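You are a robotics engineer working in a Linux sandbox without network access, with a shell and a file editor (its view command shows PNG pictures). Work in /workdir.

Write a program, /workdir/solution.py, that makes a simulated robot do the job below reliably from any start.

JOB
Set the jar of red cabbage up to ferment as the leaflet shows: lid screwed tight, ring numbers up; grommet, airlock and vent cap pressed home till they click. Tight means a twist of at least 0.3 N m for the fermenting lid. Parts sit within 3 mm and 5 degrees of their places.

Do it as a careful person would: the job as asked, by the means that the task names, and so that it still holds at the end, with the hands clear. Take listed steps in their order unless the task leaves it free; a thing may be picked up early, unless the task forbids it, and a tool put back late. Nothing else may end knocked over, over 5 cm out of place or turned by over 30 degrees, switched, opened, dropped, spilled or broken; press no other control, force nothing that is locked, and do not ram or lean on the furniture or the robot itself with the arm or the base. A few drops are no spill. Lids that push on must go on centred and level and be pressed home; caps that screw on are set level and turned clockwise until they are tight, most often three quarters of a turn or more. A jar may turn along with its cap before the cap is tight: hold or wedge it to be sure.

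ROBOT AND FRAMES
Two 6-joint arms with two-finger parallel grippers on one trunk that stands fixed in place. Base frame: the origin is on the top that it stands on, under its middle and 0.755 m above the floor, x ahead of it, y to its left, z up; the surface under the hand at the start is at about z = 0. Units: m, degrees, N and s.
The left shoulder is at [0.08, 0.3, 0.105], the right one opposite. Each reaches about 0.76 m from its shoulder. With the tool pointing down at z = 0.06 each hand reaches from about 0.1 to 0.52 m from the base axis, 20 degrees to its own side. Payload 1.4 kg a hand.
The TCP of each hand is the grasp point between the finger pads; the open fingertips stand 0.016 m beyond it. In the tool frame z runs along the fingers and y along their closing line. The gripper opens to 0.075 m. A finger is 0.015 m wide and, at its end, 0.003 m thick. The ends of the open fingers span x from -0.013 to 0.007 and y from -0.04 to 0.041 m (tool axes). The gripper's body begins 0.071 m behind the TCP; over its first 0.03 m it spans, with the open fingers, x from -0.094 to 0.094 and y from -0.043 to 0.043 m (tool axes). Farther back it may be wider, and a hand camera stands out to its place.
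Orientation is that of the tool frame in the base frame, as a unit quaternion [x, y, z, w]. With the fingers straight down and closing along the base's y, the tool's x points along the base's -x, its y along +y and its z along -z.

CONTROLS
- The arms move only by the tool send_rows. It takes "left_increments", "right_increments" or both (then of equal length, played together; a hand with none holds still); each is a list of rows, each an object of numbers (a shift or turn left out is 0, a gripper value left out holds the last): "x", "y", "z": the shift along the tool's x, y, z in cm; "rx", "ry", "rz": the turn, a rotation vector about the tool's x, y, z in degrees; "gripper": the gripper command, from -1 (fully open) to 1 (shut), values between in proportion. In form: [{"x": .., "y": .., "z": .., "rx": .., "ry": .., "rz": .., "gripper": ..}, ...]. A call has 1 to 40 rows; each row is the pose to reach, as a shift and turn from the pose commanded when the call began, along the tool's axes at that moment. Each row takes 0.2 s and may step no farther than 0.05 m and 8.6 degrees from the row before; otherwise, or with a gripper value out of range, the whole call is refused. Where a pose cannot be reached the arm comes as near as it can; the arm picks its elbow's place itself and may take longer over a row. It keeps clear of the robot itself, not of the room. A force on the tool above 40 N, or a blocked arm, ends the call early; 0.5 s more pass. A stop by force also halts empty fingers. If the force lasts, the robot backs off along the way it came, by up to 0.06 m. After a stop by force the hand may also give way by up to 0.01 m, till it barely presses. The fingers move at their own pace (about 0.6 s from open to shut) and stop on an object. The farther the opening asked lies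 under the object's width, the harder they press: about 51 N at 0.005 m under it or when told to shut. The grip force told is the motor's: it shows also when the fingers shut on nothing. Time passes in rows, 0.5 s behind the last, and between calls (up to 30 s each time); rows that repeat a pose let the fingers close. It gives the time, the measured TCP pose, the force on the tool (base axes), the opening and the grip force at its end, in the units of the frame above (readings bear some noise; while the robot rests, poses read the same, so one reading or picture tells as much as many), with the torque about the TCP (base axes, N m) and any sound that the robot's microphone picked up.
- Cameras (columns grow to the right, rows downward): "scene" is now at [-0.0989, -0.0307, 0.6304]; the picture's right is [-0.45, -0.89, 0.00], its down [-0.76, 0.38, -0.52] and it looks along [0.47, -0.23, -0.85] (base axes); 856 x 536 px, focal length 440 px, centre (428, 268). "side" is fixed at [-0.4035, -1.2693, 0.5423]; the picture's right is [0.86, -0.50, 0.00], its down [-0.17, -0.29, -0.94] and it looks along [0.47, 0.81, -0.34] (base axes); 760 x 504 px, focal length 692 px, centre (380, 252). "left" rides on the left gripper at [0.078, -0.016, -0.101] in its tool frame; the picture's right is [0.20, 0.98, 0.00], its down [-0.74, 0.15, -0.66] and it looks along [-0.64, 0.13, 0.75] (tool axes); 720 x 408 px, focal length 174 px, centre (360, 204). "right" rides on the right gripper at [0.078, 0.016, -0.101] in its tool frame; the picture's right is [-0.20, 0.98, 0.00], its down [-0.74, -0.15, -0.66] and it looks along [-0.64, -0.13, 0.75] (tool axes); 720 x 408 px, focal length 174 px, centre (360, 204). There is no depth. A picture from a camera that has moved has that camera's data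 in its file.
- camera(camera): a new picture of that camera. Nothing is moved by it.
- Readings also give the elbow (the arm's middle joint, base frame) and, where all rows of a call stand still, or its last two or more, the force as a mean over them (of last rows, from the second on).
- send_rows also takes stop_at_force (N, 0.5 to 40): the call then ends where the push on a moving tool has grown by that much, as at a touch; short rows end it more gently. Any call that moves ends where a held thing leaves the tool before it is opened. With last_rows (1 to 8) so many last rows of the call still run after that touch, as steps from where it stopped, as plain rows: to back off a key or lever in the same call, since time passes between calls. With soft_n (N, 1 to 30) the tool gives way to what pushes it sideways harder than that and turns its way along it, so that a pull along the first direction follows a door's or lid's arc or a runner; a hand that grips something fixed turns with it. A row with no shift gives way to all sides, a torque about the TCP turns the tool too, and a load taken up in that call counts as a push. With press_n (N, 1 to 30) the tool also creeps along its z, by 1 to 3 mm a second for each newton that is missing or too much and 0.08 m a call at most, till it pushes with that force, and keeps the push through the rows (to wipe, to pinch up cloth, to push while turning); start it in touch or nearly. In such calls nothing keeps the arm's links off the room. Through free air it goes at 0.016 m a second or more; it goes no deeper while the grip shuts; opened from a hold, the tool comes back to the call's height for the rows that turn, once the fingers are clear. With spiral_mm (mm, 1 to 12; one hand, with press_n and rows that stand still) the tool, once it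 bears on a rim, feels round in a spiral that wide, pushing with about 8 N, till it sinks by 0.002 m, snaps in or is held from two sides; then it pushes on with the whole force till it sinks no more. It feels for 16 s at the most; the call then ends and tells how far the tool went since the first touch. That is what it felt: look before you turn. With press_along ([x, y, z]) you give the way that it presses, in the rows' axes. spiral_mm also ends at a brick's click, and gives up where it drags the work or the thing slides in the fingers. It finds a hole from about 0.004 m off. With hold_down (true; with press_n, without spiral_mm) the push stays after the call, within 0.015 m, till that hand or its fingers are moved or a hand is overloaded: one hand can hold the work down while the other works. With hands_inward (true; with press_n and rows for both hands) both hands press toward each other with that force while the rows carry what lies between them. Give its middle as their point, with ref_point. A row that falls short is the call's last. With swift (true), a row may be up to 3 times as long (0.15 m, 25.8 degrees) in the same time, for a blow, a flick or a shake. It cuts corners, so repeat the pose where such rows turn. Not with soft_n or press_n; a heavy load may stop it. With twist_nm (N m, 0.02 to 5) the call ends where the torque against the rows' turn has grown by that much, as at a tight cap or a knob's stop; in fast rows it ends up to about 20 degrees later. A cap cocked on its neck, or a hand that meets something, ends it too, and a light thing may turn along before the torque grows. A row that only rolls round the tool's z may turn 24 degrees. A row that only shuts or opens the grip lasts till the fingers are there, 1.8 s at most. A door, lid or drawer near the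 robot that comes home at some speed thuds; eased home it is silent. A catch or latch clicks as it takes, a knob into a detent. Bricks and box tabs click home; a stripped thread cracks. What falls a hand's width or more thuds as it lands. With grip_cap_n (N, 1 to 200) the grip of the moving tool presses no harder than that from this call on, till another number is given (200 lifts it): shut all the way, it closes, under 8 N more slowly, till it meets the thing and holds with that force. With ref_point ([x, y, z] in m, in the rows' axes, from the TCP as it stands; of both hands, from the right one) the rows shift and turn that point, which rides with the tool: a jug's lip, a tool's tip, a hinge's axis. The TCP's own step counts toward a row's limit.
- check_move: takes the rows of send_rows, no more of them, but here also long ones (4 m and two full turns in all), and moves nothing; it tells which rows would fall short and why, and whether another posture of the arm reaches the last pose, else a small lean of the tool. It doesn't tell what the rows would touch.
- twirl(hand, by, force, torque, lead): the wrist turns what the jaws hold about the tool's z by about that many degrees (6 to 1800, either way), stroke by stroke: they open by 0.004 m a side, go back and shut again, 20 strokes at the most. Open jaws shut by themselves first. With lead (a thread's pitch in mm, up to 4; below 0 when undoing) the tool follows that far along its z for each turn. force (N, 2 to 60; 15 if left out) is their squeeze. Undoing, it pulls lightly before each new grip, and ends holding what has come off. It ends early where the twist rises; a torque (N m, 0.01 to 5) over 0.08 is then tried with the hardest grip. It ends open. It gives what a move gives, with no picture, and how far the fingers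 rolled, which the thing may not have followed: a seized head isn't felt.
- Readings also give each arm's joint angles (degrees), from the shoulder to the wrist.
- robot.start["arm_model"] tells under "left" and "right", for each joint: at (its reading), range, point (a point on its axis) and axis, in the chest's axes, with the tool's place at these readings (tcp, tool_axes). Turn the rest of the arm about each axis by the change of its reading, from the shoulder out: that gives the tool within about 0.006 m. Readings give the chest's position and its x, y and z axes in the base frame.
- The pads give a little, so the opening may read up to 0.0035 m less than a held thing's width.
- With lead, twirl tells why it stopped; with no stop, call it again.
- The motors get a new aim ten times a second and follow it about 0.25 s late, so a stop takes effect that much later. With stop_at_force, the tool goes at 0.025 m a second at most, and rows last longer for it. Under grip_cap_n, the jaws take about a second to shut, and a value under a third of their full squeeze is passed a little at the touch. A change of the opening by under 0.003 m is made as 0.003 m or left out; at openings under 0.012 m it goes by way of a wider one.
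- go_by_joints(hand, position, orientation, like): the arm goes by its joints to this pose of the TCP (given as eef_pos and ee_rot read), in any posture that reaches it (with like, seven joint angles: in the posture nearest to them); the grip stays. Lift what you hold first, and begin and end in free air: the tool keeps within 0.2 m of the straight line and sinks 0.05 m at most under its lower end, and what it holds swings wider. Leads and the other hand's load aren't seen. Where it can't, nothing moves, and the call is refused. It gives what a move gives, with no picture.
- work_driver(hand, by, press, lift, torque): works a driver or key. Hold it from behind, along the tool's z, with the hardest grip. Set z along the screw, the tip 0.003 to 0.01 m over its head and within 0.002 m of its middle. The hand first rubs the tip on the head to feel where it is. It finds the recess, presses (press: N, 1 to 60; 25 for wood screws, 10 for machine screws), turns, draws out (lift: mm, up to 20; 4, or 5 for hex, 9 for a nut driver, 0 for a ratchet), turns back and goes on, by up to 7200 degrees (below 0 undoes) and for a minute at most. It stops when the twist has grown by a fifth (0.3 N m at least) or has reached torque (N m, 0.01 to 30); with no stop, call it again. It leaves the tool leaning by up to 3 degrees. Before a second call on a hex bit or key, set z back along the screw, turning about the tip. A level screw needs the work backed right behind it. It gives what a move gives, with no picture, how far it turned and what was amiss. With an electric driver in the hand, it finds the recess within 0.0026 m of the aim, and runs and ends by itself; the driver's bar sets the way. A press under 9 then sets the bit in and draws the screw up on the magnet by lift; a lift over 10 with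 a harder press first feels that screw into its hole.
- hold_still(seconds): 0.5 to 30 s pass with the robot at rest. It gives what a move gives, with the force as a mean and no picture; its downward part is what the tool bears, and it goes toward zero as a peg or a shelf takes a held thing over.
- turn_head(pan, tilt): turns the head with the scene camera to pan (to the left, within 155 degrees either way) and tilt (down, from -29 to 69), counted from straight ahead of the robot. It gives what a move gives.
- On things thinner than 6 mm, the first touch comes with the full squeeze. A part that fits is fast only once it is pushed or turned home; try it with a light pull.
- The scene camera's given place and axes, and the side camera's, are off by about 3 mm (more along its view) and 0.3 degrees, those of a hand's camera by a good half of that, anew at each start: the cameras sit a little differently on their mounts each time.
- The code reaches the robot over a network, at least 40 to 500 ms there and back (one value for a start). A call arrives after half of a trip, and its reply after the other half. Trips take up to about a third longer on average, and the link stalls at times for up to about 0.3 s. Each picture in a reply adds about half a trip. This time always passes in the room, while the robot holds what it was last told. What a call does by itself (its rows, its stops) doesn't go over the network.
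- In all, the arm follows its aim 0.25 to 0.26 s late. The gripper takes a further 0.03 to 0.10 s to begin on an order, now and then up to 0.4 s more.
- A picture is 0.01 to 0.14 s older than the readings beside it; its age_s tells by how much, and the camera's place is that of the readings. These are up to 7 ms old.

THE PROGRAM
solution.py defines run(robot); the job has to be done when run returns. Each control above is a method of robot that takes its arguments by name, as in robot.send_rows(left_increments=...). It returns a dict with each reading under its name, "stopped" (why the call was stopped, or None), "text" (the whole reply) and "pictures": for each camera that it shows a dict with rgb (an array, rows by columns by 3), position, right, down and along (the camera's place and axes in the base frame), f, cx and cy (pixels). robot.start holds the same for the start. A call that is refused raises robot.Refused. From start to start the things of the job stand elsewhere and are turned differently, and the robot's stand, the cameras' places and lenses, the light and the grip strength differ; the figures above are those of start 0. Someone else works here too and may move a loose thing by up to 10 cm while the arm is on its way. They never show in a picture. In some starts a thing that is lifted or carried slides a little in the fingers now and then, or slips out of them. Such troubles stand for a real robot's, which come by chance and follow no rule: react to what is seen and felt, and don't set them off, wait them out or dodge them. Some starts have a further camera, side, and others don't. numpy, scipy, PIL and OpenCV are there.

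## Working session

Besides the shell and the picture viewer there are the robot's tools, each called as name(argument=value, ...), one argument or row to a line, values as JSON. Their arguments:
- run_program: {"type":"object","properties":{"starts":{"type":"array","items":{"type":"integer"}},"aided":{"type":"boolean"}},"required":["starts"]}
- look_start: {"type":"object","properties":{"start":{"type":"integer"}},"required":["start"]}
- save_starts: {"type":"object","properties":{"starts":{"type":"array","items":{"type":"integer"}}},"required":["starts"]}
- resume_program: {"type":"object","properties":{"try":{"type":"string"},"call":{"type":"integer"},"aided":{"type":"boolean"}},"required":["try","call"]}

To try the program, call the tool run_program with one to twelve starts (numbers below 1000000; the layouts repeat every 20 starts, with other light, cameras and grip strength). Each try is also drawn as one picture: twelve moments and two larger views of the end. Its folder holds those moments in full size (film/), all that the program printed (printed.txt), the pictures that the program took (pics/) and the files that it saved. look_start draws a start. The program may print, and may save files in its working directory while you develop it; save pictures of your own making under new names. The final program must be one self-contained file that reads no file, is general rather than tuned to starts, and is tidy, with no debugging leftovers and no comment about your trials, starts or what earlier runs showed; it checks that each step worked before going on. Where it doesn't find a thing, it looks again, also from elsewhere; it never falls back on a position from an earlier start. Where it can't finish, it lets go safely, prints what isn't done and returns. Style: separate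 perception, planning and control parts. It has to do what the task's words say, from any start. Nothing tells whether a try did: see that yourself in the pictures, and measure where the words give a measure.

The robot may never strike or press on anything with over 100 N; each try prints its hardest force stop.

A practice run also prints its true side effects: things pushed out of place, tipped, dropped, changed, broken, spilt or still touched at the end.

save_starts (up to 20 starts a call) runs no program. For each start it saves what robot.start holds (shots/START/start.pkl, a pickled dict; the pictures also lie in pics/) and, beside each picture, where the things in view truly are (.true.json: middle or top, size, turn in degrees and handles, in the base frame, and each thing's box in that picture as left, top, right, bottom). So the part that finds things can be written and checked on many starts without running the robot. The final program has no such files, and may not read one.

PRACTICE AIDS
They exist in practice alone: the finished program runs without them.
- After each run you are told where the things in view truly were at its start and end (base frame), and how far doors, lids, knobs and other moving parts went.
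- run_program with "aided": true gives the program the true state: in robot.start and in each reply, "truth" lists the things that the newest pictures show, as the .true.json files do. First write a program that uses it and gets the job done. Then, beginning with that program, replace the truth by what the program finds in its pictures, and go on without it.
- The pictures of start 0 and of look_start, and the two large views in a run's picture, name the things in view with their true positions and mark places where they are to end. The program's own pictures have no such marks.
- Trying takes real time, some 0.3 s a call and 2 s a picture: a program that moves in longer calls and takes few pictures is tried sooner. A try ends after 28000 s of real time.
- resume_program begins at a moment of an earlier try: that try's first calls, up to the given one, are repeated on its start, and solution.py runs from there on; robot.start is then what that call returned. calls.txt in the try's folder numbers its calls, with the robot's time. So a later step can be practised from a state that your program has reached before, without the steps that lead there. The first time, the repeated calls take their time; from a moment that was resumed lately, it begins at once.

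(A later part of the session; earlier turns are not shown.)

```bash
cd /workdir && cat src/p2_robot.py src/p6_control.py
```

```text
# ======================================================================================
# Models: the robot
# ======================================================================================

SIDES = ("left", "right")
JOINT_AXES = (Z, Y, Y, Y, Z, X)
STIFFNESS = np.array([80.0, 80.0, 80.0, 10.0, 10.0, 10.0])
FULL_OPENING = 75 * MM

# One finger in the tool frame, with its pad on y = 0 (mm).
FINGER = np.array([(7, 0, 16), (-3, 0, 16), (7, 3, 16), (-3, 3, 16), (9.5, 0, -2), (10, 0, -68), (9.5, 25, -66),
                   (9.5, 19, -47), (-13, 0, 5), (-64, 0, -68), (-55, 20, -68)]) * MM
FINGERTIP = FINGER[[0, 1, 4, 8]]
FINGERS = {sign: Block(FINGER * (1, sign, 1)) for sign in (-1, 1)}
HAND_BODY = [Block.box((-84, -2), (-54, 54), (-102, -64)), Block.drum(-44, 0, 33, (-200, -100))]
HAND_CAMERA = [Block.box((60, 96), (-34, 34), (-122, -88)), Block.box((-20, 70), (-22, 22), (-150, -112))]
ARM_LINKS = {0: Block.drum(0, 0, 55, (-105, 40)),
             1: Block.box((-30, 295), (-42, 42), (-36, 36)),
             2: Block.box((-30, 285), (-40, 40), (-30, 75)),
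             3: Block.box((-30, 105), (-40, 40), (-55, 55))}


FINGER_BACK = np.array([(-4.1, -1.9, 8), (-51.2, 1.1, -45)]) * MM
FINGER_FRONT = np.array([(7, 1.5, 14), (9.6, 2.8, -2), (10.1, 5, -17), (9.6, 11.8, -32), (9.2, 18.1, -46)]) * MM


def finger_edges(eye):
    """The outlines of the open fingers, in the tool frame, as the hand's camera sees them."""
    lines = []
    for sign in (-1, 1):
        for corners, out in ((FINGER_BACK, -1), (FINGER_FRONT, 1)):
            corners = (corners + (0, FULL_OPENING / 2, 0)) * (1, sign, 1)
            lines += [(a, b, (0, out * sign, 0)) for a, b in zip(corners, corners[1:])]
    return lines


class Arm:
    """Kinematics of one arm as its motors tell them, in the robot's base frame.

    The joints are a turn about the vertical, three about parallel level axes, a sideways swing
    and a roll. Their angles count from the arm stretched out along x.
    """

    def __init__(self, model, chest):
        live = [i for i, axis in enumerate(model["axis"]) if any(axis)]
        point = np.array(model["point"])[live] + chest
        axis = unit(np.array(model["axis"])[live])
        at = np.array(model["at"])[live] * DEG
        wrist = point[4] + axis[4] * dot(point[5] - point[4], axis[4])
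        self.start_pose = pose(np.array(model["tcp"]) + chest,
                               Rotation.from_matrix(np.transpose(model["tool_axes"])).as_matrix())
        self.foot = np.r_[point[0, :2], point[1, 2]]
        heading = np.arctan2(-axis[1, 0], axis[1, 1])
        spans = np.diff([self.foot, point[1], point[2], point[3], wrist], axis=0) @ turn(Z, heading)[:3, :3]
        pitch = np.arctan2(-spans[1:, 2], spans[1:, 0])
        self.links = np.r_[0, np.hypot(spans[:, 0], spans[:, 2]), 0]
        self.tool = np.eye(4)
        swing = np.arcsin(dot(self.start_pose[:3, 2], axis[1]))
        q = np.r_[heading, pitch[0], np.diff(pitch), swing, 0]
        sign = np.sign([dot(frame[:3, k], a) for frame, k, a in zip(self.chain(q), JOINT_AXES, axis)])
        q[5] = sign[5] * at[5]
        self.tool = inverse(self.chain(q)[-1]) @ self.start_pose
        ends = (np.array(model["range"])[live] * DEG - at[:, None]) * sign[:, None] + q[:, None]
        self.low, self.high = ends.min(1), ends.max(1)
        self.low[2] = max(self.low[2], 12 * DEG)

    def chain(self, q):
        """The frames of the six links and of the tool."""
        frames = [pose(self.foot)]
        for i, axis in enumerate(JOINT_AXES):
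            joint = turn(axis, q[..., i])
            joint[..., 0, 3] = self.links[i]
            frames.append(frames[-1] @ joint)
        return frames[1:] + [frames[-1] @ self.tool]

    def forward(self, q):
        return self.chain(q)[-1]

    def joints_for(self, T):
        """Joint angles (elbow up) for tool pose(s); NaN where the arm is too short."""
        wrist = T @ inverse(self.tool)
        offset = wrist[..., :3, 3] - self.foot
        heading = np.arctan2(offset[..., 1], offset[..., 0])
        axes = turn(Z, -heading) @ wrist
        swing = np.arcsin(np.clip(axes[..., 1, 0], -1, 1))
        pitch = np.arctan2(-axes[..., 2, 0], axes[..., 0, 0])
        rest = turn(Z, -swing) @ turn(Y, -pitch) @ axes
        _, shoulder, upper, fore, last, _ = self.links
        out = norm(offset[..., :2]) - shoulder - last * np.cos(pitch)
        down = -offset[..., 2] - last * np.sin(pitch)
        bend = (out ** 2 + down ** 2 - upper ** 2 - fore ** 2) / (2 * upper * fore)
        elbow = np.arccos(np.where(np.abs(bend) < 1, bend, np.nan))
        lift = np.arctan2(down, out) - np.arctan2(fore * np.sin(elbow), upper + fore * np.cos(elbow))
        return np.stack([heading, lift, elbow, pitch - lift - elbow, swing,
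                         np.arctan2(rest[..., 2, 1], rest[..., 1, 1])], -1)

    def margin(self, q):
        """The angle left to the nearest joint limit."""
        return np.nan_to_num(np.minimum(q - self.low, self.high - q).min(-1), nan=-1.0)

    @staticmethod
    def jacobian(frames, point):
        """Shift of a point that rides with the tool, and the tool's turn, for each joint's turn."""
        axes = np.stack([f[..., :3, k] for f, k in zip(frames, JOINT_AXES)], -2)
        levers = point[..., None, :] - np.stack([f[..., :3, 3] for f in frames[:6]], -2)
        return np.swapaxes(np.concatenate([np.cross(axes, levers), axes], -1), -1, -2)


class CameraModel:
    """An uncertain state that turns a reading into a camera's true pose."""

    def __init__(self, state, spread):
        self.state, self.first_cov = state, np.diag(np.square(spread))
        self.cov = self.first_cov.copy()

    def predict(self, reading):
        """The camera's world pose and its covariance."""
        T, by_state = self.camera(reading, self.state)
        return T, by_state @ self.cov @ by_state.T

    def learn(self, camera, measured, information, pull):
        """Takes in what a picture tells, as normal equations for a step from the measured pose.
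        A surprise makes the model less sure of what it knew before."""
        for doubt in (0.001, 0.02, 0.2, 1.0):
            state, prior = self.state, np.linalg.inv(self.cov + doubt * self.first_cov)
            for _ in range(3):
                T, by_state = camera(state)
                total = prior + by_state.T @ information @ by_state
                state = state + np.linalg.solve(total, by_state.T @ (pull + information @ difference(measured, T))
                                                + prior @ (self.state - state))
            if (state - self.state) @ prior @ (state - self.state) < 12:
                break
        self.state, self.cov = state, np.linalg.inv(total)


class HeadModel(CameraModel):
    """Where the scene camera truly is, given where it is said to be."""

    def __init__(self, base):
        super().__init__(np.zeros(6), np.repeat([4 * MM, 0.4 * DEG], 3))
        self.base = base

    def expect(self, told):
        self.cov += 0.02 * self.first_cov
        return told

    def camera(self, told, state):
        """The camera's world pose and its derivative by the state."""
        T = self.base @ told
        return T @ nudged(np.eye(4), state), in_axes_of(T)


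class ArmModel(CameraModel):
    """Where an arm truly is, given its readings. Every picture of its camera refines the state:
    offsets of the joints, their sag under gravity, their play, and the poses of foot and camera."""

    OFFSET, SAG, PLAY, FOOT, MOUNT = (slice(i, i + 6) for i in range(0, 30, 6))
    PLAY_SPREAD = np.array([0.15, 0.06, 0.06, 0.12, 0.12, 0.15]) * DEG

    def __init__(self, arm, base, told_camera):
        self.arm, self.base = arm, base
        self.mount = inverse(arm.start_pose) @ told_camera
        self.seen_at = arm.joints_for(arm.start_pose)
        state = np.zeros(30)
        state[self.OFFSET] = np.array([0, 0.25, 0.9, 0, 0, 0]) * DEG
        state[self.SAG] = np.array([0, 0.5, -1.2, 3.5, 4.5, 1.5]) * DEG
        state[self.FOOT] = (0, 0, 0, 0, -1 * DEG, 0)
        super().__init__(state, np.r_[np.array([0.7, 0.7, 0.7, 3, 1.5, 4]) * DEG,
                                      np.array([0.1, 1, 1, 1.5, 1.5, 1.5]) * DEG, self.PLAY_SPREAD,
                                      np.array([6, 6, 3]) * MM, np.array([0.4, 0.5, 0.5]) * DEG,
                                      np.array([1.7, 1.7, 2.5]) * MM, [0.2 * DEG] * 3])

    def lever(self, q):
        frames = self.arm.chain(q)
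        return -self.arm.jacobian(frames, frames[-1][..., :3, 3])[..., 2, :]

    def bend(self, q, state):
        return state[self.OFFSET] + state[self.PLAY] + state[self.SAG] * self.lever(q)

    def stand(self, state):
        foot = pose(self.arm.foot)
        return self.base @ nudged(foot, state[self.FOOT]) @ inverse(foot)

    def chain(self, q, state=None):
        """World frames of the links and the tool at these readings."""
        state = self.state if state is None else state
        stand = self.stand(state)
        return [stand @ frame for frame in self.arm.chain(q + self.bend(q, state))]

    def tool(self, q):
        return self.chain(q)[-1]

    def joints_for(self, T):
        """The readings at which the tool has the given world pose(s)."""
        true = self.arm.joints_for(inverse(self.stand(self.state)) @ T)
        return true - self.bend(true - self.bend(true, self.state), self.state)

    def torques(self, q, point, force):
        """The joint torques that give a force at a point of the tool frame."""
        frames = self.chain(q)
        rates = self.arm.jacobian(frames, apply(frames[-1], [point])[..., 0, :])[..., :3, :]
        return (np.asarray(force)[..., None] * rates).sum(-2)

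    def lens(self, state=None):
        """The camera's pose in the tool frame."""
        return self.mount @ nudged(np.eye(4), (self.state if state is None else state)[self.MOUNT])

    def mounting(self, state):
        """That pose and its derivative by the state."""
        T = self.lens(state)
        return T, np.hstack([np.zeros((6, 24)), in_axes_of(T)])

    def expect(self, q):
        """Gets ready for a new picture: the play of the joints that have moved is unknown again."""
        kept = np.ones(30)
        kept[self.PLAY] = np.exp(-np.abs(q - self.seen_at) / (np.array([1, 8, 8, 8, 8, 8]) * DEG) - 0.03)
        self.state *= kept
        self.cov *= np.outer(kept, kept)
        self.cov[self.PLAY, self.PLAY] += np.diag((1 - kept[self.PLAY] ** 2) * self.PLAY_SPREAD ** 2)
        self.seen_at = q
        return q

    def camera(self, q, state):
        """The camera's world pose and its derivative by the state."""
        frames = self.chain(q, state)
        T = frames[-1] @ self.lens(state)
        by_joint = self.arm.jacobian(frames, T[:3, 3])
        by_foot = carried(T[:3, 3] - frames[0][:3, 3]) @ in_axes_of(self.base)
        return T, np.hstack([by_joint, by_joint * self.lever(q), by_joint, by_foot, in_axes_of(T)])

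    def blocks(self, q, opening, with_camera=True):
        """The arm's bodies in the world."""
        frames = self.chain(q)
        hand = [finger.moved(pose((0, sign * opening / 2, 0))) for sign, finger in FINGERS.items()] + HAND_BODY
        hand += HAND_CAMERA if with_camera else []
        return [b.moved(frames[-1]) for b in hand] + [b.moved(frames[i]) for i, b in ARM_LINKS.items()]


# ======================================================================================
# Control
# ======================================================================================

FRICTION = np.array([0.25, 0.45, 0.55, 0.37, 0.42, 0.25]) * DEG
SCATTER = np.array([0.13, 0.16, 0.25, 0.16, 0.11, 0.13]) * DEG
ROWS_PER_CALL = 40


class Trouble(Exception):
    """A step did not go as planned."""


class Interrupted(Trouble):
    """The robot ended a move early."""


class Hand:
    """Moves one arm. Its joints are soft and stick, so each is aimed ahead of where it is to go by
    a lead that is learnt on the way, and forces are made by aiming the joints farther still."""

    def __init__(self, rig, side, arm):
        self.rig, self.side, self.arm = rig, side, arm
        self.aim, self.lost = self.q, True
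        self.bias, self.way, self.load = np.zeros((3, 6))
        self.part = self.hold = self.width = None

    def reading(self, name):
        return self.rig.readings[f"{self.side}_{name}"]

    @property
    def q(self):
        return self.arm.joints_for(pose(self.reading("eef_pos"), Rotation.from_quat(self.reading("ee_rot")).as_matrix()))

    @property
    def opening(self):
        return self.reading("grip_width")

    @property
    def model(self):
        return self.rig.sight.models[self.side]

    @property
    def tool(self):
        return self.model.tool(self.q)

    @property
    def body(self):
        return Body(self.model, self.opening, self.part and Solid(self.part.shape, self.hold))

    def twist(self, point):
        """The torque about the vertical through a point, anticlockwise, that acts on the hand."""
        return (self.reading("moment") + np.cross(self.tool[:3, 3] - point, self.reading("wrist_force")))[2]

    def jump(self, q):
        """Goes to a posture by the robot's own planner, which makes the aim exactly known."""
        T = self.arm.forward(q)
        self.rig.call("go_by_joints", hand=self.side, position=T[:3, 3].tolist(),
                      orientation=Rotation.from_matrix(T[:3, :3]).as_quat().tolist())
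        self.way = np.sign(q - self.aim) * (np.abs(q - self.aim) > 3 * FRICTION)
        self.aim, self.lost = q, False

    def send(self, aims, gripper=None, **options):
        """Plays joint aims as rows."""
        aims = np.clip(aims, self.arm.low + 0.2 * DEG, self.arm.high - 0.2 * DEG)
        for first in range(0, len(aims), ROWS_PER_CALL):
            part = aims[first:first + ROWS_PER_CALL]
            steps = inverse(self.arm.forward(self.aim)) @ self.arm.forward(part)
            values = np.c_[steps[:, :3, 3] * 100, spin_vector(steps[:, :3, :3]) / DEG]
            rows = [dict(zip(("x", "y", "z", "rx", "ry", "rz"), row)) for row in values.tolist()]
            if gripper is not None:
                rows = [dict(row, gripper=gripper) for row in rows]
            reply = self.rig.call("send_rows", **{f"{self.side}_increments": rows}, **options)
            self.aim = part[-1]
            why = reply["stopped"] or next((key for key in reply if "approached as far" in key), None)
            if why:
                self.aim, self.way, self.load, self.lost = self.q + self.bias, np.zeros(6), np.zeros(6), True
                raise Interrupted(why)

    def follow(self, path, loads=0.0, since=None, rest=1):
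        """Passes through the postures of a path, one a row, with extra joint torques if given."""
        loads = np.broadcast_to(loads, path.shape)
        bearing = self.model.torques(path, np.zeros(3), UP * (self.part.weight if self.part else 0))
        aims = []
        for step, q, load in zip(np.diff(path, axis=0, prepend=[self.q if since is None else since]), path, loads + bearing):
            self.way = np.clip(self.way + step / (0.02 * DEG), -1, 1)
            aims.append(q + self.bias + FRICTION * self.way + load / STIFFNESS)
        self.load = loads[-1]
        self.send(np.array(aims + aims[-1:] * rest))

    def travel(self, nodes, stride=30 * MM):
        """Goes through free air from posture to posture and learns the joints' leads from where they end."""
        self.follow(np.concatenate([paced(self.arm, a, b, stride) for a, b in zip(nodes, nodes[1:])]))
        self.bias += 0.35 * np.clip(nodes[-1] - self.q, -DEG, DEG) * (np.abs(self.way) > 0.99)

    def joints_for(self, T):
        q = self.model.joints_for(T)
        if np.min(self.arm.margin(q)) < 0.5 * DEG:
            raise Trouble("a pose is out of the arm's reach")
        return q

    def glide(self, T, stride=10 * MM):
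        """Takes the tool to a pose along a straight line."""
        self.follow(self.joints_for(straight(self.tool, T, stride)))

    def settle(self, q, measure, tolerance, tries=6):
        """Corrects the posture till its error, as the rows of the measure weigh it, is within the
        tolerance. Every move scatters, so only the joints that help most are moved."""
        for _ in range(tries):
            now = self.q
            error = measure @ (q - now)
            if norm(error) < tolerance:
                return True
            options = []
            for chosen in np.transpose(grid(*[(False, True)] * 6))[1:]:
                step = np.zeros(6)
                rates, damping = measure[:, chosen], (0.012 ** 2) * np.eye(chosen.sum())
                step[chosen] = np.linalg.solve(rates.T @ rates + damping, rates.T @ error)
                cost = error @ (error - measure @ step) + ((measure * SCATTER * chosen) ** 2).sum()
                options.append((cost if self.arm.margin(now + step) > DEG else np.inf, step))
            step = min(options, key=lambda option: option[0])[1]
            self.shift(step)
            self.bias += 0.25 * np.clip(now + step - self.q, -DEG, DEG) * (step != 0)
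        return norm(measure @ (q - self.q)) < tolerance

    def shift(self, step, rows=1):
        """Turns some joints a little and leaves the others at ease where they stick."""
        self.way = np.sign(step)
        self.follow(self.q + np.linspace(0, step, rows + int(np.abs(step).sum() / (3 * DEG)) + 1)[1:], rest=0)

    def reach(self, T, weights, tolerance):
        """Settles the tool at a pose; the weights are for its errors along its own axes."""
        q = self.joints_for(T)
        rates = self.arm.jacobian(self.model.chain(q), T[:3, 3])
        return self.settle(q, np.r_[(T[:3, :3] * weights).T @ rates[:3], 0.02 * rates[3:]], tolerance, 4)

    def press(self, q, point, force):
        """Pushes from a posture with a force at a point of the tool frame; the force changes gradually."""
        load = self.model.torques(q, point, force)
        change = difference(*self.arm.forward(np.array([q + load / STIFFNESS, self.aim])))
        rows = int(max(norm(change[:3]) / (12 * MM), norm(change[3:]) / (3 * DEG))) + 2
        shares = np.arange(1, rows + 1)[:, None] / rows
        before = self.aim - self.bias - FRICTION * self.way - self.load / STIFFNESS
        self.way = np.zeros(6)
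        self.follow(before + shares * (q - before), self.load + shares * (load - self.load), before)

    def ease(self):
        """Takes all force off, where the arm stands."""
        q = self.q + self.bias
        self.way, self.load = np.zeros((2, 6))
        self.send(paced(self.arm, self.aim, q, 20 * MM))

    def grip(self, opening, force=200):
        """Moves the fingers to an opening; they stop on what is between them with at most that force."""
        command = float(np.clip(1 - 2 * opening / FULL_OPENING, -1, 1))
        self.send(np.array([self.aim] * 3), command, grip_cap_n=force)

    def spread(self, opening):
        """Sets empty fingers to an opening, unless they have it."""
        if abs(self.opening - opening) > 1.5 * MM:
            self.grip(opening)


class Rig:
    """The robot: its latest readings, its two hands and its cameras."""

    def __init__(self, robot):
        self.robot, self.readings, self.clicks = robot, robot.start, 0
        chest = np.round(robot.start["chest position"], 3)
        arms = {side: Arm(robot.start["arm_model"][side], chest) for side in SIDES}
        self.sight = Sight(arms, robot.start["pictures"])
        self.hands = {side: Hand(self, side, arms[side]) for side in SIDES}

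    def other(self, hand):
        return next(other for other in self.hands.values() if other is not hand)

    def call(self, control, **arguments):
        try:
            reply = getattr(self.robot, control)(**arguments)
        except self.robot.Refused as refusal:
            raise Trouble(f"{control} was refused: {refusal}")
        if "clock" in reply:
            self.readings = reply
        self.clicks += any(word in str(reply.get("heard")) for word in ("snap", "click"))
        return reply

    def picture(self, camera):
        return self.call("camera", camera=camera)["pictures"][camera]

    def look(self, camera, things=(), picture=None):
        return self.sight.view(camera, picture or self.picture(camera),
                               {side: hand.q for side, hand in self.hands.items()},
                               {side: hand.opening for side, hand in self.hands.items()}, things)
```

```bash
cd /workdir && cat src/p5_plan.py
```

```text
# ======================================================================================
# Planning
# ======================================================================================

TRAVEL_GAP = 22 * MM
SELF_GAP = 7 * MM
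ARMS_GAP = 14 * MM
HOVER = 65 * MM
HARDEST_PUSH = 34
PARKED = (-30, 0.22, 0.2, 16)
TURNS = np.arange(72) * 5 * DEG
WIDEST_LEAD = 27 * DEG


def skin(block, spacing):
    """Points on the edges of a block and across its faces."""
    a, b = block.corners[np.array([(t[i - 1], t[i]) for t in ConvexHull(block.corners).simplices for i in range(3)]).T]
    points = np.concatenate([block.corners] + [np.linspace(p, q, int(norm(q - p) / spacing) + 2) for p, q in zip(a, b)])
    first = np.unique(np.round(points / spacing), axis=0, return_index=True)[1]
    return points[np.union1d(first, np.arange(len(block.corners)))]


class Body:
    """An arm with its hand, and what that holds, as points that must keep clear of things."""

    FINGER = np.concatenate([points[(points[:, 2] > -12 * MM) == tip] for points, tip in
                             ((skin(FINGERS[1], 4 * MM), True), (skin(FINGERS[1], 12 * MM), False))])
    HAND = np.concatenate([skin(block, 24 * MM) for block in HAND_BODY + HAND_CAMERA])
    LINKS = {i: points[points[:, 0] > (0.1 if i == 1 else -1)]
             for i, points in ((i, skin(ARM_LINKS[i], 45 * MM)) for i in (1, 2, 3))}

    def __init__(self, model, opening, held=None):
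        self.model = model
        finger = self.FINGER + (0, opening / 2, 0)
        exact = np.concatenate([finger, finger * (1, -1, 1)] + ([held.corners] if held else []))
        self.points = np.concatenate([exact, self.HAND])
        self.pads = np.repeat([0, 6 * MM, 10 * MM], [len(exact), len(self.HAND), sum(map(len, self.LINKS.values()))])

    def gaps(self, q, obstacles):
        """For each posture, the gap to each obstacle, to the arm itself and to the table, as far as it is small."""
        frames = self.model.chain(np.atleast_2d(q))
        points = np.concatenate([apply(frames[-1], self.points)] + [apply(frames[i], p) for i, p in self.LINKS.items()], 1)
        lows, highs, far = points.min(1), points.max(1), 40 * MM
        gaps = np.full((len(points), len(obstacles) + 2), far - 10 * MM)
        gaps[:, -1] = np.minimum(gaps[:, -1], (points[..., 2] - self.pads).min(1))
        for i in (0, 1):
            own = ARM_LINKS[i].distance(apply(inverse(frames[i]) @ frames[-1], self.HAND)).min(1)
            gaps[:, -2] = np.minimum(gaps[:, -2], own - SELF_GAP)
        for k, obstacle in enumerate(obstacles):
            low, high = obstacle.corners.min(0) - far, obstacle.corners.max(0) + far
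            close = np.flatnonzero(((lows < high) & (highs > low)).all(1))
            i, j = np.nonzero(((points[close] > low) & (points[close] < high)).all(-1))
            np.minimum.at(gaps[:, k], close[i], obstacle.distance(points[close[i], j]) - self.pads[j])
        return gaps

    def cost(self, poses, obstacles, least_gap=0.5 * MM, least_margin=2.5 * DEG):
        """How awkward each series of tool poses is, by nearness to joint limits and obstacles."""
        q = self.model.joints_for(poses)
        margin = self.model.arm.margin(q).min(1)
        cost, able = np.full(len(q), np.inf), margin > least_margin
        if able.any():
            gaps = self.gaps(q[able].reshape(-1, 6), obstacles).reshape(able.sum(), q.shape[1], -1).min(1)
            crowding = np.exp(-np.maximum(gaps, 0) / (5 * MM)).sum(1)
            cost[able] = np.where(gaps.min(1) > least_gap, 2 * crowding + 2 * np.exp(-margin[able] / (8 * DEG)), np.inf)
        return cost + 0.3 * np.square(np.nan_to_num(q[:, 0, 4:])).sum(1)


def between(arm, a, b, spacing):
    """Postures on the straight way from one to another, evenly and closely enough to check."""
    tools = arm.forward(np.linspace(a, b, 8))
    length = max(norm(np.diff(tools[:, :3, 3], axis=0)).sum(), 0.13 * np.abs(b - a).max())
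    return np.linspace(a, b, int(length / spacing) + 2)


def waypoints(start, goal, spread, rng):
    """Postures to try on the way between two: near either with the arm raised, and at random between them."""
    ends = np.repeat([start, goal], 40, 0)
    raised = ends - rng.uniform(0, 1, (80, 1)) * (0, 2 * spread, 0, 0, 0, 0) + rng.normal(size=(80, 6)) * spread / 3
    share = np.clip(rng.uniform(-0.3, 1.3, (240, 1)), 0, 1)
    anywhere = start + share * (goal - start) + rng.normal(size=(240, 6)) * spread * np.array([1, 1, 1, 1, 0.5, 0.5])
    return rng.permutation(np.r_[raised, anywhere])


def route(body, start, goal, obstacles, rng):
    """Postures between which the arm can go straight from start to goal, or None."""
    arm = body.model.arm
    nodes = np.array([start, goal])
    at_ends = body.gaps(nodes, obstacles) - 2 * MM

    def clear(i, j, gap):
        need = np.min([at_ends[k] for k in (i, j) if k < 2] + [np.full(at_ends.shape[1], gap)], 0)
        postures = between(arm, nodes[i], nodes[j], 12 * MM)
        return all((body.gaps(some, obstacles) >= need).all() for some in (postures[1::4], postures))

    if clear(0, 1, TRAVEL_GAP):
        return nodes
    for spread, gap in ((15, 1), (30, 1), (20, 0.8), (45, 0.8), (12, 0.6), (30, 0.6)):
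        tried, gap = waypoints(start, goal, spread * DEG, rng), gap * TRAVEL_GAP
        tried = tried[arm.margin(tried) > 4 * DEG]
        nodes = np.concatenate([nodes[:2], tried[body.gaps(tried, obstacles).min(1) > gap + 5 * MM][:70]])
        lengths = norm((nodes[:, None] - nodes) * (1, 1, 1, 0.7, 0.5, 0.3)) + 0.1
        checked = set()
        for _ in range(250):
            before = dijkstra(lengths, indices=0, return_predecessors=True)[1]
            if before[1] < 0:
                break
            way = [1]
            while way[0]:
                way.insert(0, before[way[0]])
            for i, j in zip(way, way[1:]):
                if (i, j) not in checked and not clear(i, j, gap):
                    lengths[i, j] = lengths[j, i] = np.inf
                    break
                checked.add((i, j))
            else:
                return nodes[way]
    return None


def eased(count):
    """Shares of a way, one a row, that gather and lose speed gently."""
    rows = np.arange(1, count + 1)
    speeds = np.minimum(np.minimum(rows, rows[::-1]), 3)
    return np.cumsum(speeds) / speeds.sum()


def paced(arm, a, b, stride):
    """Postures, one a row, on the straight way from one to another."""
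    shares = np.linspace(0, 1, 25)
    tools = arm.forward(a + shares[:, None] * (b - a))
    steps = inverse(tools[:-1]) @ tools[1:]
    gone = np.r_[0, np.cumsum(np.maximum(norm(steps[:, :3, 3]), 0.3 * norm(spin_vector(steps[:, :3, :3]))) + 1e-9)]
    return a + np.interp(eased(int(gone[-1] / stride) + 3) * gone[-1], gone, shares)[:, None] * (b - a)


def straight(A, B, stride):
    """Poses, one a row, on the straight line from one to another."""
    step = difference(B, A)
    length = max(norm(step[:3]), 0.2 * norm(step[3:]))
    return np.array([nudged(A, share * step) for share in eased(int(length / stride) + 3)])


def standing(model, side, heading, reach, height, lean, roll=0, swing=0):
    """A posture by the tool's heading inward from its shoulder, its reach, height and lean (degrees)."""
    inward = DEG if side == "right" else -DEG
    place = model.arm.foot * (1, 1, 0) + (reach * np.cos(heading * inward), reach * np.sin(heading * inward), height)
    return model.arm.joints_for(pose(place) @ turn(Z, (heading + swing) * inward) @ turn(Y, np.pi - lean * DEG)
                                @ turn(Z, roll * inward))


def clearing(model, q, opening=FULL_OPENING):
    """The room that the other arm has to leave to an arm in a posture."""
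    return [block.grown(ARMS_GAP) for block in model.blocks(q, opening)]


def beside(models, side):
    """The room that an arm has to leave to the other one while that is parked."""
    other = SIDES[1 - SIDES.index(side)]
    return clearing(models[other], standing(models[other], other, *PARKED))


def hold_of(part, lean, tips):
    """A part's pose in the tool frame when the fingers meet its axis at a lean, with their tips at a
    height over its foot."""
    down = np.array([np.sin(lean), 0, np.cos(lean)])
    touch = np.array([2, 0, 10] if abs(lean) < 45 * DEG else [2, 0, 7]) * MM
    height = tips + ((FINGERTIP - touch) @ down).max()
    return pose(touch + down * (height - part.shape.height / 2)) @ turn(Y, np.pi + lean)


def pinched(hold):
    """The nearest hold with the part's axis midway between the pads, where they force it to be."""
    axis = unit(hold[:3, Z] * (1, 0, 1))
    return pose(hold[:3, 3] * (1, 0, 1)) @ turn(Y, np.arctan2(axis[X], axis[Z]))


def working_holds(step):
    """Holds with which a part can be put in its place, each with its width between the fingers and a cost."""
    return [(hold_of(step.part, lean, tips), step.width, 0.15 * i + 0.6 * j)
            for i, lean in enumerate(step.leans) for j, tips in enumerate(step.tips)]


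def carrying_holds(step):
    """Holds that may serve to carry a part to a better spot."""
    part, leans = step.part, np.arange(-120, 121, 12) * DEG
    holds = [(hold_of(part, lean, tips), step.width, 0) for lean in leans for tips in step.tips]
    if part in (GROMMET, FLOAT):
        holds += [(pose((2 * MM, 0, 10 * MM)) @ turn(X, angle), part.shape.height, 0.5) for angle in (-90 * DEG, 90 * DEG)]
    if part is RING:
        inner, outer = part.shape.section[:2, 0]
        holds += [(pose((0, sign * (inner + outer) / 2, 0)) @ hold_of(part, lean, step.tips[0]), outer - inner, 0.5)
                  for lean in leans[8:13] for sign in (-1, 1)]
    return holds


def tool_for(part_pose, hold, like):
    """The tool pose that gives a held part a pose, turned about the part's axis to be most like another."""
    rest = inverse(part_pose) @ like @ hold
    return part_pose @ turn(Z, np.arctan2(rest[1, 0] - rest[0, 1], rest[0, 0] + rest[1, 1])) @ inverse(hold)


def backed(tool, distance):
    """Tool pose(s) lifted as straight up as can be without a shift along the fingers' closing line."""
    closing = tool[..., :3, Y]
    return pose(tool[..., :3, 3] + distance * unit(UP - closing * closing[..., 2:]), tool[..., :3, :3])


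def way_out(body, tool, distance, obstacles):
    """The tool pose, upward or straight back, to which a hand best draws away from what is near, or None."""
    up = backed(tool, 1.0)[:3, 3] - tool[:3, 3]
    share, tilt = grid(np.linspace(0, 1, 5), np.array([0, 7, -7, 14, -14, 21]) * DEG)
    ways, gone = unit(up + share[:, None] * (-tool[:3, Z] - up)), np.linspace(0.25, 1, 4)
    tools = pose(tool[:3, 3] + ways[:, None] * gone[:, None] * distance, tool[:3, :3]) @ turn(Y, np.outer(tilt, gone))
    cost = body.cost(tools, obstacles, -8 * MM, 0.6 * DEG) + 3 * np.abs(tilt)
    return tools[cost.argmin(), -1] if np.isfinite(cost.min()) else None


class Grasp:
    """Fingers round a resting part: of which hand, how the part lies between them, how wide it is
    there, the tool's pose and the opening."""

    def __init__(self, side, hold, width, tool=None, opening=None, cost=np.inf):
        self.side, self.hold, self.width, self.tool, self.opening, self.cost = side, hold, width, tool, opening, cost

    def resembles(self, other):
        return (self.side == other.side and norm(difference(self.hold, other.hold) / np.repeat([4 * MM, 15 * DEG], 3)) < 1
                and angle_between(self.tool[:3, Y], other.tool[:3, Y]) < 30 * DEG)


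def cheapest(grasps):
    return sorted((grasp for grasp in grasps if np.isfinite(grasp.cost)), key=lambda grasp: grasp.cost)


def best_grasp(side, model, hold, width, solid, obstacles):
    """The least awkward turn about a resting part's axis from which to take it with a given hold."""
    tools = solid.T @ turn(Z, TURNS) @ inverse(hold)
    tools = tools[tools[:, Z, Z] < -0.6]
    options = [Grasp(side, hold, width)]
    for spare, surcharge in ((18 * MM, 0), (9 * MM, 0.7)) if len(tools) else ():
        opening = min(FULL_OPENING, width + spare)
        cost = Body(model, opening).cost(np.stack([backed(tools, d) for d in (0, 20 * MM, HOVER)], 1), obstacles + [solid])
        cost = cost + surcharge + 4 * np.square(tools[:, Z, Y])
        options.append(Grasp(side, hold, width, tools[cost.argmin()], opening, cost.min()))
    return min(options, key=lambda grasp: grasp.cost)


def grasps_of(models, holds, solid, obstacles, shunned=()):
    """The ways to take a part with some holds, best first; those like the shunned ones count as worse."""
    grasps = []
    for side in SIDES:
        in_the_way = obstacles + beside(models, side)
        for hold, width, surcharge in holds:
            grasp = best_grasp(side, models[side], hold, width, solid, in_the_way)
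            if np.isfinite(grasp.cost):
                grasp.cost += surcharge + 2 * sum(grasp.resembles(other) for other in shunned)
                grasps.append(grasp)
    return cheapest(grasps)


def deepest(step, hold):
    """How far down the fingers take a part."""
    tips = apply(inverse(hold), FINGERTIP)[:, Z].min() + step.part.shape.height / 2
    return step.entry - (tips - 3 * MM) if step.finish == "drop" else step.seat


def clockwise_runs(able):
    """For each of the turns, how many of the next ones clockwise are possible."""
    runs = np.zeros(len(able))
    for _ in range(len(able)):
        runs = np.where(able, np.roll(runs, 1) + 1, 0)
    return runs


def strength(model, tools, point):
    """How hard a point of the tool can push down from each pose: the joints have to be aimed ahead for that."""
    q = model.joints_for(tools)
    lead = model.torques(q, point, -UP) / STIFFNESS
    spare = np.where(lead > 0, model.arm.high - q, q - model.arm.low) - 2 * DEG
    return np.clip(np.nan_to_num((np.minimum(spare, WIDEST_LEAD) / (np.abs(lead) + 1e-9)).min(-1)), 0, HARDEST_PUSH)


def best_placing(model, step, hold, base_pose, obstacles):
    """The tool pose with which a held part is best brought home, and what that costs."""
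    heights = (deepest(step, hold), step.entry + 14 * MM)
    tools = np.stack([step.goal(base_pose, h) @ turn(Z, TURNS) @ inverse(hold) for h in heights], 1)
    cost = Body(model, step.width + 8 * MM).cost(tools, obstacles, -0.5 * MM)
    if step.finish == "screw":
        runs = np.minimum(clockwise_runs(np.isfinite(cost)) * TURNS[1], 200 * DEG)
        cost = np.where(runs > 60 * DEG, 0.3 * cost + 200 * DEG - runs, np.inf)
    if step.part is AIRLOCK:
        cost += np.maximum(0, 26 - strength(model, tools[:, 0], hold[:3, 3])) / 5
    return tools[cost.argmin(), 0], cost.min()


def slanted(tool, foot, axis, low, angle, shift):
    """A tool pose tilted about a point of the tool frame, so that one side dips along an axis,
    and shifted toward that side."""
    middle = apply(tool, [foot])[0]
    return pose(middle + shift * low, spin(angle * np.cross(axis, low))) @ pose(-middle) @ tool


def plan_pressing(models, step, part_pose, obstacles, shunned=()):
    """How both fingertips of a hand best bear on a part's top, or None."""
    options = []
    for side, lean in itertools.product(SIDES, np.array([10, 18, 26, 34, 42, 50, 58, -15, -30, -45]) * DEG):
        down = np.array([np.sin(lean), 0, np.cos(lean)])
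        touch = FINGERTIP[(FINGERTIP @ down).argmax()]
        hold = pose(touch + down * step.part.shape.height / 2) @ turn(Y, np.pi + lean)
        tools = part_pose @ turn(Z, TURNS) @ inverse(hold)
        cost = Body(models[side], step.crown).cost(np.stack([tools, backed(tools, 20 * MM)], 1), obstacles)
        cost += abs(lean) + (HARDEST_PUSH - strength(models[side], tools, touch)) / 4
        options.append(Grasp(side, hold, step.crown, tools[cost.argmin()], step.crown, cost.min()))
        options[-1].cost += 2 * sum(options[-1].resembles(other) for other in shunned)
    return next(iter(cheapest(options)), None)


def plan_transfer(models, step, part_pose, base_pose, obstacles, shunned=()):
    """The best grasp of a part after which it can be put in its place, or None."""
    grasps = grasps_of(models, working_holds(step), Solid(step.part.shape, part_pose), obstacles, shunned)
    for grasp in grasps:
        grasp.cost += best_placing(models[grasp.side], step, grasp.hold, base_pose, obstacles)[1]
    return next(iter(cheapest(grasps)), None)


def resting_places(part, obstacles):
    """Poses in which a part can rest on the roomiest spots of the board."""
    spots = np.transpose(grid(np.arange(-60, 61, 20), np.arange(-250, 251, 10), [BOARD_TOP / MM])) * MM
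    gaps = np.min([obstacle.distance(spots + 10 * MM * UP) for obstacle in obstacles if obstacle is not BOARD], 0)
    gaps = np.minimum(np.minimum(gaps, 0.6 * (norm(spots[:, :2]) - 50 * MM)), 60 * MM) - 0.05 * norm(spots)
    axes = [] if part is AIRLOCK else [UP]
    if part in ROLLERS:
        axes += list(Shape.revolve((1, 0), TURNS[::6]))
    poses = []
    for _ in range(5):
        spot = spots[gaps.argmax()]
        gaps[norm(spots - spot) < 60 * MM] = -np.inf
        for axis in axes:
            T = along_axis(spot, axis)
            poses.append(pose(UP * (BOARD_TOP - apply(T, part.shape.corners)[:, Z].min())) @ T)
    return poses


def plan_setting_down(models, step, held, base_pose, obstacles):
    """How a held part is best set down, given the grasp that holds it, or None. The cost includes
    that of taking it from there to its place."""
    solids = [Solid(step.part.shape, T) for T in resting_places(step.part, obstacles)]
    solids = [solid for solid in solids
              if min(obstacle.distance(solid.corners).min() for obstacle in obstacles if obstacle is not BOARD) > 12 * MM]
    in_the_way = obstacles + beside(models, held.side)
    ways = cheapest(best_grasp(held.side, models[held.side], held.hold, held.width, solid, in_the_way) for solid in solids)[:8]
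    for way in ways:
        onward = plan_transfer(models, step, way.tool @ way.hold, base_pose, obstacles)
        way.cost += onward.cost if onward else 30
    return next(iter(cheapest(ways)), None)


def plan_shifting(models, step, part_pose, base_pose, obstacles, shunned=()):
    """The best grasp with which a part can be carried to a better spot, or None."""
    grasps = grasps_of(models, carrying_holds(step), Solid(step.part.shape, part_pose), obstacles, shunned)
    for grasp in grasps[:8]:
        way = plan_setting_down(models, step, grasp, base_pose, obstacles)
        if way and way.cost < 30:
            return grasp
    return None


def vantages(model, lens, points, line, elevation, hiding, obstacles, rng):
    """Postures, best first, from which a hand's camera sees some points well: from about an elevation
    and, if a level line is given, along that. The lens is any view of that camera."""
    body, middle = Body(model, FULL_OPENING), points.mean(0)

    def framing(q):
        cameras = model.tool(q) @ model.lens()
        at, ahead = lens.project(points, cameras), apply(inverse(cameras), [middle])[:, 0]
        framed = ((at > 25) & (at < lens.size - 25)).all((1, 2)) & (ahead[:, Z] > 0.05)
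        rays = unit(cameras[:, :3, 3] - middle)
        worth = np.exp(-np.square((np.arcsin(rays[:, Z]) - elevation) / (22 * DEG))) / np.maximum(norm(ahead), 0.12)
        return worth * framed * (model.arm.margin(q) > 6 * DEG) * (1 if line is None else np.square(rays @ line))

    def best_of(q, count):
        q = q[np.isfinite(q).all(1)]
        worth = framing(q)
        tried = np.argsort(-worth * rng.uniform(size=len(q)))[:min(count, np.count_nonzero(worth))]
        free = tried[body.gaps(q[tried], obstacles).min(1) > TRAVEL_GAP] if len(tried) else tried
        free = free[np.argsort(-worth[free])[:40]]
        for i in free:
            eye, blocks = (model.tool(q[i]) @ model.lens())[:3, 3], hiding + model.blocks(q[i], FULL_OPENING, False)
            worth[i] *= np.mean(~np.any([block.hides(eye, points) for block in blocks], 0)) ** 2
        return q[free[np.argsort(-worth[free])]]

    count = 10000
    around, up, distance = (rng.uniform(*span, count) for span in
                            ((-np.pi, np.pi), (elevation - 14 * DEG, elevation + 20 * DEG), (0.11, 0.3)))
    eyes = middle + distance[:, None] * Shape.revolve(np.c_[np.cos(up), np.sin(up)], around)
    q = rng.uniform(-1, 1, (count, 6)) * (0, 0, 0, 45, 60, 100) * DEG + (0, 0, 0, 55 * DEG, 0, 0)
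    q[:, 0] = np.arctan2(*(apply(inverse(model.base), [middle])[0] - model.arm.foot)[1::-1])
    rough = best_of(model.joints_for(pose(eyes, (model.tool(q) @ model.lens())[:, :3, :3]) @ inverse(model.lens())), 700)
    near = np.repeat(rough[:6], 150, 0)
    return np.concatenate([best_of(near + rng.normal(size=near.shape) * 5 * DEG, 400)[:3], rough])
```

```bash
cd /workdir && cat src/p3_views.py
```

```text
# ======================================================================================
# Perception: pictures and where they were taken from
# ======================================================================================

class View:
    """A picture, the world pose of its camera, and the bodies that hide things from it."""

    def __init__(self, name, picture):
        self.name = name
        self.image = picture["rgb"].astype(np.float32)
        self.size = np.array(self.image.shape[1::-1])
        self.focal = picture["f"]
        self.centre = np.array([picture["cx"], picture["cy"]]) - 0.5
        axes = np.c_[picture["right"], picture["down"], picture["along"]]
        self.told = pose(picture["position"], Rotation.from_matrix(axes).as_matrix())
        self.T = self.told
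        self.blocks = []
        self.maps = {}

    @property
    def eye(self):
        return self.T[:3, 3]

    def project(self, points, T=None):
        local = apply(inverse(self.T if T is None else T), points)
        return local[..., :2] / np.maximum(local[..., 2:], 1e-3) * self.focal + self.centre

    def depth(self, points):
        return (points - self.eye) @ self.T[:3, 2]

    def frames(self, points, border=4):
        """Which points lie in the picture."""
        at = self.project(points)
        return (self.depth(points) > 0.02) & ((at > border) & (at < self.size - 1 - border)).all(-1)

    def sees(self, points, more=()):
        """Which points lie in the picture with nothing known in front of them."""
        seen = self.frames(points)
        for block in (*self.blocks, *more):
            seen &= ~block.hides(self.eye, points)
        return seen

    @staticmethod
    def sample(image, at):
        flat = at.reshape(-1, at.shape[-2], 2).astype(np.float32)
        values = cv2.remap(image, flat, None, cv2.INTER_LINEAR, borderMode=cv2.BORDER_REPLICATE)
        return values.reshape(at.shape[:-1] + image.shape[2:])

    def greenness(self):
        """Tells board and leaflet from the wooden table, whatever the light."""
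        smooth = cv2.GaussianBlur(self.image, (0, 0), 1.0) + 4
        return np.log(smooth[..., 1] / smooth[..., 0])

    def across(self, points, runs, outs):
        """Where edges appear, and the direction in the picture that leads out across them."""
        at = self.project(points)
        normal = unit(self.project(points + 1e-4 * runs) - at)[:, ::-1] * (1, -1)
        return at, normal * np.sign(dot(self.project(points + 1e-4 * outs) - at, normal))[:, None]

    def profiles(self, image, at, normal, offsets):
        """The image along short lines across edges, each a mean of three side by side."""
        line = at[:, None] + offsets[:, None] * normal[:, None]
        run = (normal[:, ::-1] * (1, -1))[:, None]
        return sum(self.sample(image, line + k * run) for k in (-1, 0, 1)) / 3

    def slope(self, points, normal):
        """Pixels that a point moves along the normal for each metre that it moves in the world."""
        local = apply(inverse(self.T), points)
        rate = np.c_[normal, -dot(normal, local[:, :2]) / local[:, 2]] * (self.focal / local[:, 2:])
        return rate @ self.T[:3, :3].T


def peak(score, offsets, reach):
    """The best offset of each row, between samples, favouring those near zero; and its score."""
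    best = (score * np.exp(-0.5 * (offsets / reach) ** 2))[:, 1:-1].argmax(1) + 1
    before, at, after = (score[np.arange(len(score)), best + k] for k in (-1, 0, 1))
    shift = np.clip((before - after) / np.minimum(before - 2 * at + after, -1e-9) / 2, -1, 1)
    return offsets[best] + shift * (offsets[1] - offsets[0]), np.where(at >= np.maximum(before, after) * 0.9, at, 0)


def spread_along(lines, spacing):
    """Points along lines, with each one's run, outward direction and the number of its line."""
    parts = []
    for number, (a, b, out) in enumerate(lines):
        count = max(2, int(norm(b - a) / spacing))
        parts.append((a + (b - a) * np.linspace(0.04, 0.96, count)[:, None], np.tile(unit(b - a), (count, 1)),
                      np.tile(out, (count, 1)), np.full(count, number)))
    return [np.concatenate(column) for column in zip(*parts)]


def brightness_edges(view, points, runs, outs, reach):
    """Finds where it gets darker across the given edges. Gives which were found, where, and their normals."""
    if "brightness" not in view.maps:
        view.maps["brightness"] = view.image @ np.array([0, 0.6, 0.4], np.float32)
    at, normal = view.across(points, runs, outs)
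    offsets = np.arange(-reach - 1, reach + 1.1, 0.5)
    level = view.profiles(view.maps["brightness"], at, normal, offsets)
    offset, fall = peak(level[:, :-2] - level[:, 2:], offsets[1:-1], reach)
    return fall > np.maximum(3, 0.05 * level.mean(1)), at + offset[:, None] * normal, normal


def colour_edges(view, points, runs, outs, reach):
    """The same for the edges of something dull grey against any other colour."""
    at, normal = view.across(points, runs, outs)
    offsets = np.arange(-reach - 2, reach + 2.1, 0.5)
    rgb = view.profiles(view.image, at, normal, offsets)
    grey = np.exp(-np.square(np.ptp(rgb, axis=-1) / 25) - np.square(rgb.mean(-1) / 110))
    offset, change = peak(norm(rgb[:, 5:-3] - rgb[:, 3:-5]) * grey[:, :-8], offsets[4:-4], reach)
    return change > 2.5, at + offset[:, None] * normal, normal


def find_board(view):
    """The board's rough pose in the base frame, from a picture whose pose is taken as told."""
    cell, count = 5 * MM, 300
    middle = np.array([0.3, 0.0, BOARD_TOP])
    x, y = grid(*[(np.arange(count) - count / 2) * cell] * 2)
    size = np.round(2 * BOARD_HALF[::-1] / cell).astype(int)
    green, best = view.greenness(), (0.0, None)
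    green = np.clip(green - np.percentile(green, 96), -0.5, 0) + 0.25

    def summed(image, grow):
        return cv2.boxFilter(image, -1, tuple(int(s) for s in size + grow), normalize=False,
                             borderType=cv2.BORDER_CONSTANT)

    for yaw in np.arange(-90, 90, 3) * DEG:
        frame = pose(middle) @ turn(Z, yaw)
        points = apply(frame, np.c_[x, y, 0 * x]).reshape(count, count, 3)
        level = view.sample(green, view.project(points)) * view.frames(points)
        score = (summed(level, 0) - 0.8 * (summed(level, 12) - summed(level, 0))) / size.prod()
        index = np.unravel_index(score.argmax(), score.shape)
        if score[index] > best[0]:
            best = score[index], pose(points[index] * (1, 1, 0), frame[:3, :3])
    return best[1] if best[0] > 0.08 else None


def lock_on(view, cov, rng):
    """A pose near the view's own under which the board's outline roughly fits the picture."""
    points, runs, outs, _ = spread_along(board_edges(view.eye), 15 * MM)
    seen = view.sees(points)
    if seen.sum() < 10:
        return view.T
    normal = view.across(points[seen], runs[seen], outs[seen])[1]
    green, mean, spread = view.greenness(), np.zeros(6), cov * 1.5
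    for width in (16, 10, 6, 4, 3):
        steps = rng.multivariate_normal(mean, spread, 400)
        tried = pose(view.eye + steps[:, :3], Rotation.from_rotvec(steps[:, 3:]).as_matrix() @ view.T[:3, :3])
        at = view.project(points[seen], tried)
        framed = ((at > 0) & (at < view.size)).all(-1)
        smooth = cv2.GaussianBlur(green, (0, 0), width / 3)
        step = view.sample(smooth, at - width / 2 * normal) - view.sample(smooth, at + width / 2 * normal)
        score = np.where(framed, np.clip(step, -0.2, 0.5), 0.15).mean(1) - 0.002 * dot(steps, steps @ np.linalg.inv(cov))
        elite = steps[np.argsort(-score)[:30]]
        mean, spread = elite.mean(0), np.cov(elite.T) + 0.1 * spread
    return nudged(view.T, mean)


def fit_lines(view, lines_from, find_edges, spacing, guess, cov, reaches):
    """Moves the view to where known lines fall on edges of its picture. Gives the share of them
    that fit and the normal equations for a further step."""
    prior = np.linalg.inv(cov)
    for reach in reaches:
        edges = spread_along(lines_from(view.eye), spacing)
        seen = view.sees(edges[0])
        if seen.sum() < 15:
            return 0.0, None, None
        points, runs, outs, line = (column[seen] for column in edges)
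        found, target, normal = find_edges(view, points, runs, outs, reach)
        variance = 0.6 ** 2 + 0.25 ** 2 * np.bincount(line)[line]
        for again in (True, True, True, False):
            misses = dot(target - view.project(points), normal)
            slope = view.slope(points, normal)
            rows = -np.c_[slope, np.cross(points - view.eye, slope)]
            weight = found * robust_weight(misses, 0.45 * reach) / variance
            information, pull = rows.T @ (rows * weight[:, None]), rows.T @ (weight * misses)
            if again:
                view.T = nudged(view.T, np.linalg.solve(information + prior, pull + prior @ difference(guess, view.T)))
    return np.mean(found & (np.abs(misses) < 0.7)), information, pull


def localise(view, model, reading, rng):
    """Sets the view's pose from the fixed edges in it and teaches the camera's model what they show."""
    guess, cov = model.predict(reading)
    doubt = np.sqrt(np.diag(cov))
    view.T, cov = guess, cov + spread_of(2 * MM, 0.3 * DEG)
    if (doubt[3:].max() + doubt[:3].max() / 0.3) * view.focal > 4:
        view.T = lock_on(view, cov, rng)
    view.fit, information, pull = fit_lines(view, board_edges, brightness_edges, 8 * MM, guess, cov, (6, 4, 3, 2))
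    if view.fit > 0.5:
        model.learn(lambda state: model.camera(reading, state), view.T, information, pull)
    view.T, view.cov = model.predict(reading)
    view.cov = 2 * view.cov + spread_of(0.4 * MM, 0.08 * DEG)


def check_mount(view, model):
    """Teaches an arm's model how its camera is mounted, from the open fingers in the picture."""
    view, guess = copy.copy(view), model.lens()
    view.T, view.blocks = guess, []
    cov = model.first_cov[model.MOUNT, model.MOUNT] * 1.5
    share, information, pull = fit_lines(view, finger_edges, colour_edges, 1.5 * MM, guess, cov, (10, 7, 5, 3, 2))
    if share > 0.7:
        model.learn(model.mounting, view.T, information / 3, pull / 3)


def board_gain(view):
    """Gains for red, green and blue that give the board its own colour, if enough of it is seen."""
    x, y = grid(np.linspace(-1, 1, 12) * (BOARD_HALF[X] - 0.01), np.linspace(-1, 1, 30) * (BOARD_HALF[Y] - 0.01))
    points = np.c_[x, y, np.full(len(x), BOARD_TOP)]
    points = points[view.sees(points)]
    if len(points) < 30:
        return None
    colours = view.sample(view.image, view.project(points)) + 1
    level = colours.mean(1, keepdims=True)
    colour = np.median(colours / level, 0) * np.percentile(level, 65)
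    return (BOARD_COLOUR / colour).astype(np.float32)


class Sight:
    """Turns pictures into views with known poses and even colours."""

    def __init__(self, arms, start_pictures):
        self.arms = arms
        self.lenses = {side: View(side, start_pictures[side]) for side in SIDES}
        self.base, self.models = None, {}
        self.gains = {name: [] for name in (*SIDES, "scene")}
        self.rng = np.random.default_rng(0)

    def anchor(self, picture):
        """Fixes the world frame to the board in a scene picture. Tells whether that worked."""
        view = View("scene", picture)
        board = find_board(view)
        if board is None:
            return False
        model = HeadModel(inverse(board))
        model.cov *= 9
        view.T, view.blocks = model.predict(view.told)[0], [HOLDER, CABBAGE, GLASS]
        localise(view, model, view.told, self.rng)
        if view.fit < 0.5:
            return False
        board = view.told @ inverse(view.T)
        base = inverse(pose(board[:3, 3] * (1, 1, 0)) @ turn(Z, np.arctan2(board[1, 0], board[0, 0])))
        self.base = base
        self.models = {side: ArmModel(self.arms[side], base, self.lenses[side].told) for side in SIDES}
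        self.models["scene"] = HeadModel(base)
        return True

    def view(self, name, picture, joints, openings, things=()):
        view, model = View(name, picture), self.models[name]
        reading = model.expect(view.told if name == "scene" else joints[name])

        def opaque():
            arms = [self.models[side].blocks(joints[side], openings[side], side != name) for side in SIDES]
            return [HOLDER, CABBAGE, *arms[0], *arms[1]]

        if name != "scene" and openings[name] > FULL_OPENING - 1 * MM:
            check_mount(view, model)
        view.blocks = [*opaque(), GLASS, *things]
        localise(view, model, reading, self.rng)
        gain = board_gain(view) if view.fit > 0.5 else None
        if gain is not None:
            self.gains[name].append(gain)
        if self.gains[name]:
            view.image = view.image * np.median(self.gains[name], 0)
        view.blocks = opaque()
        return view
```

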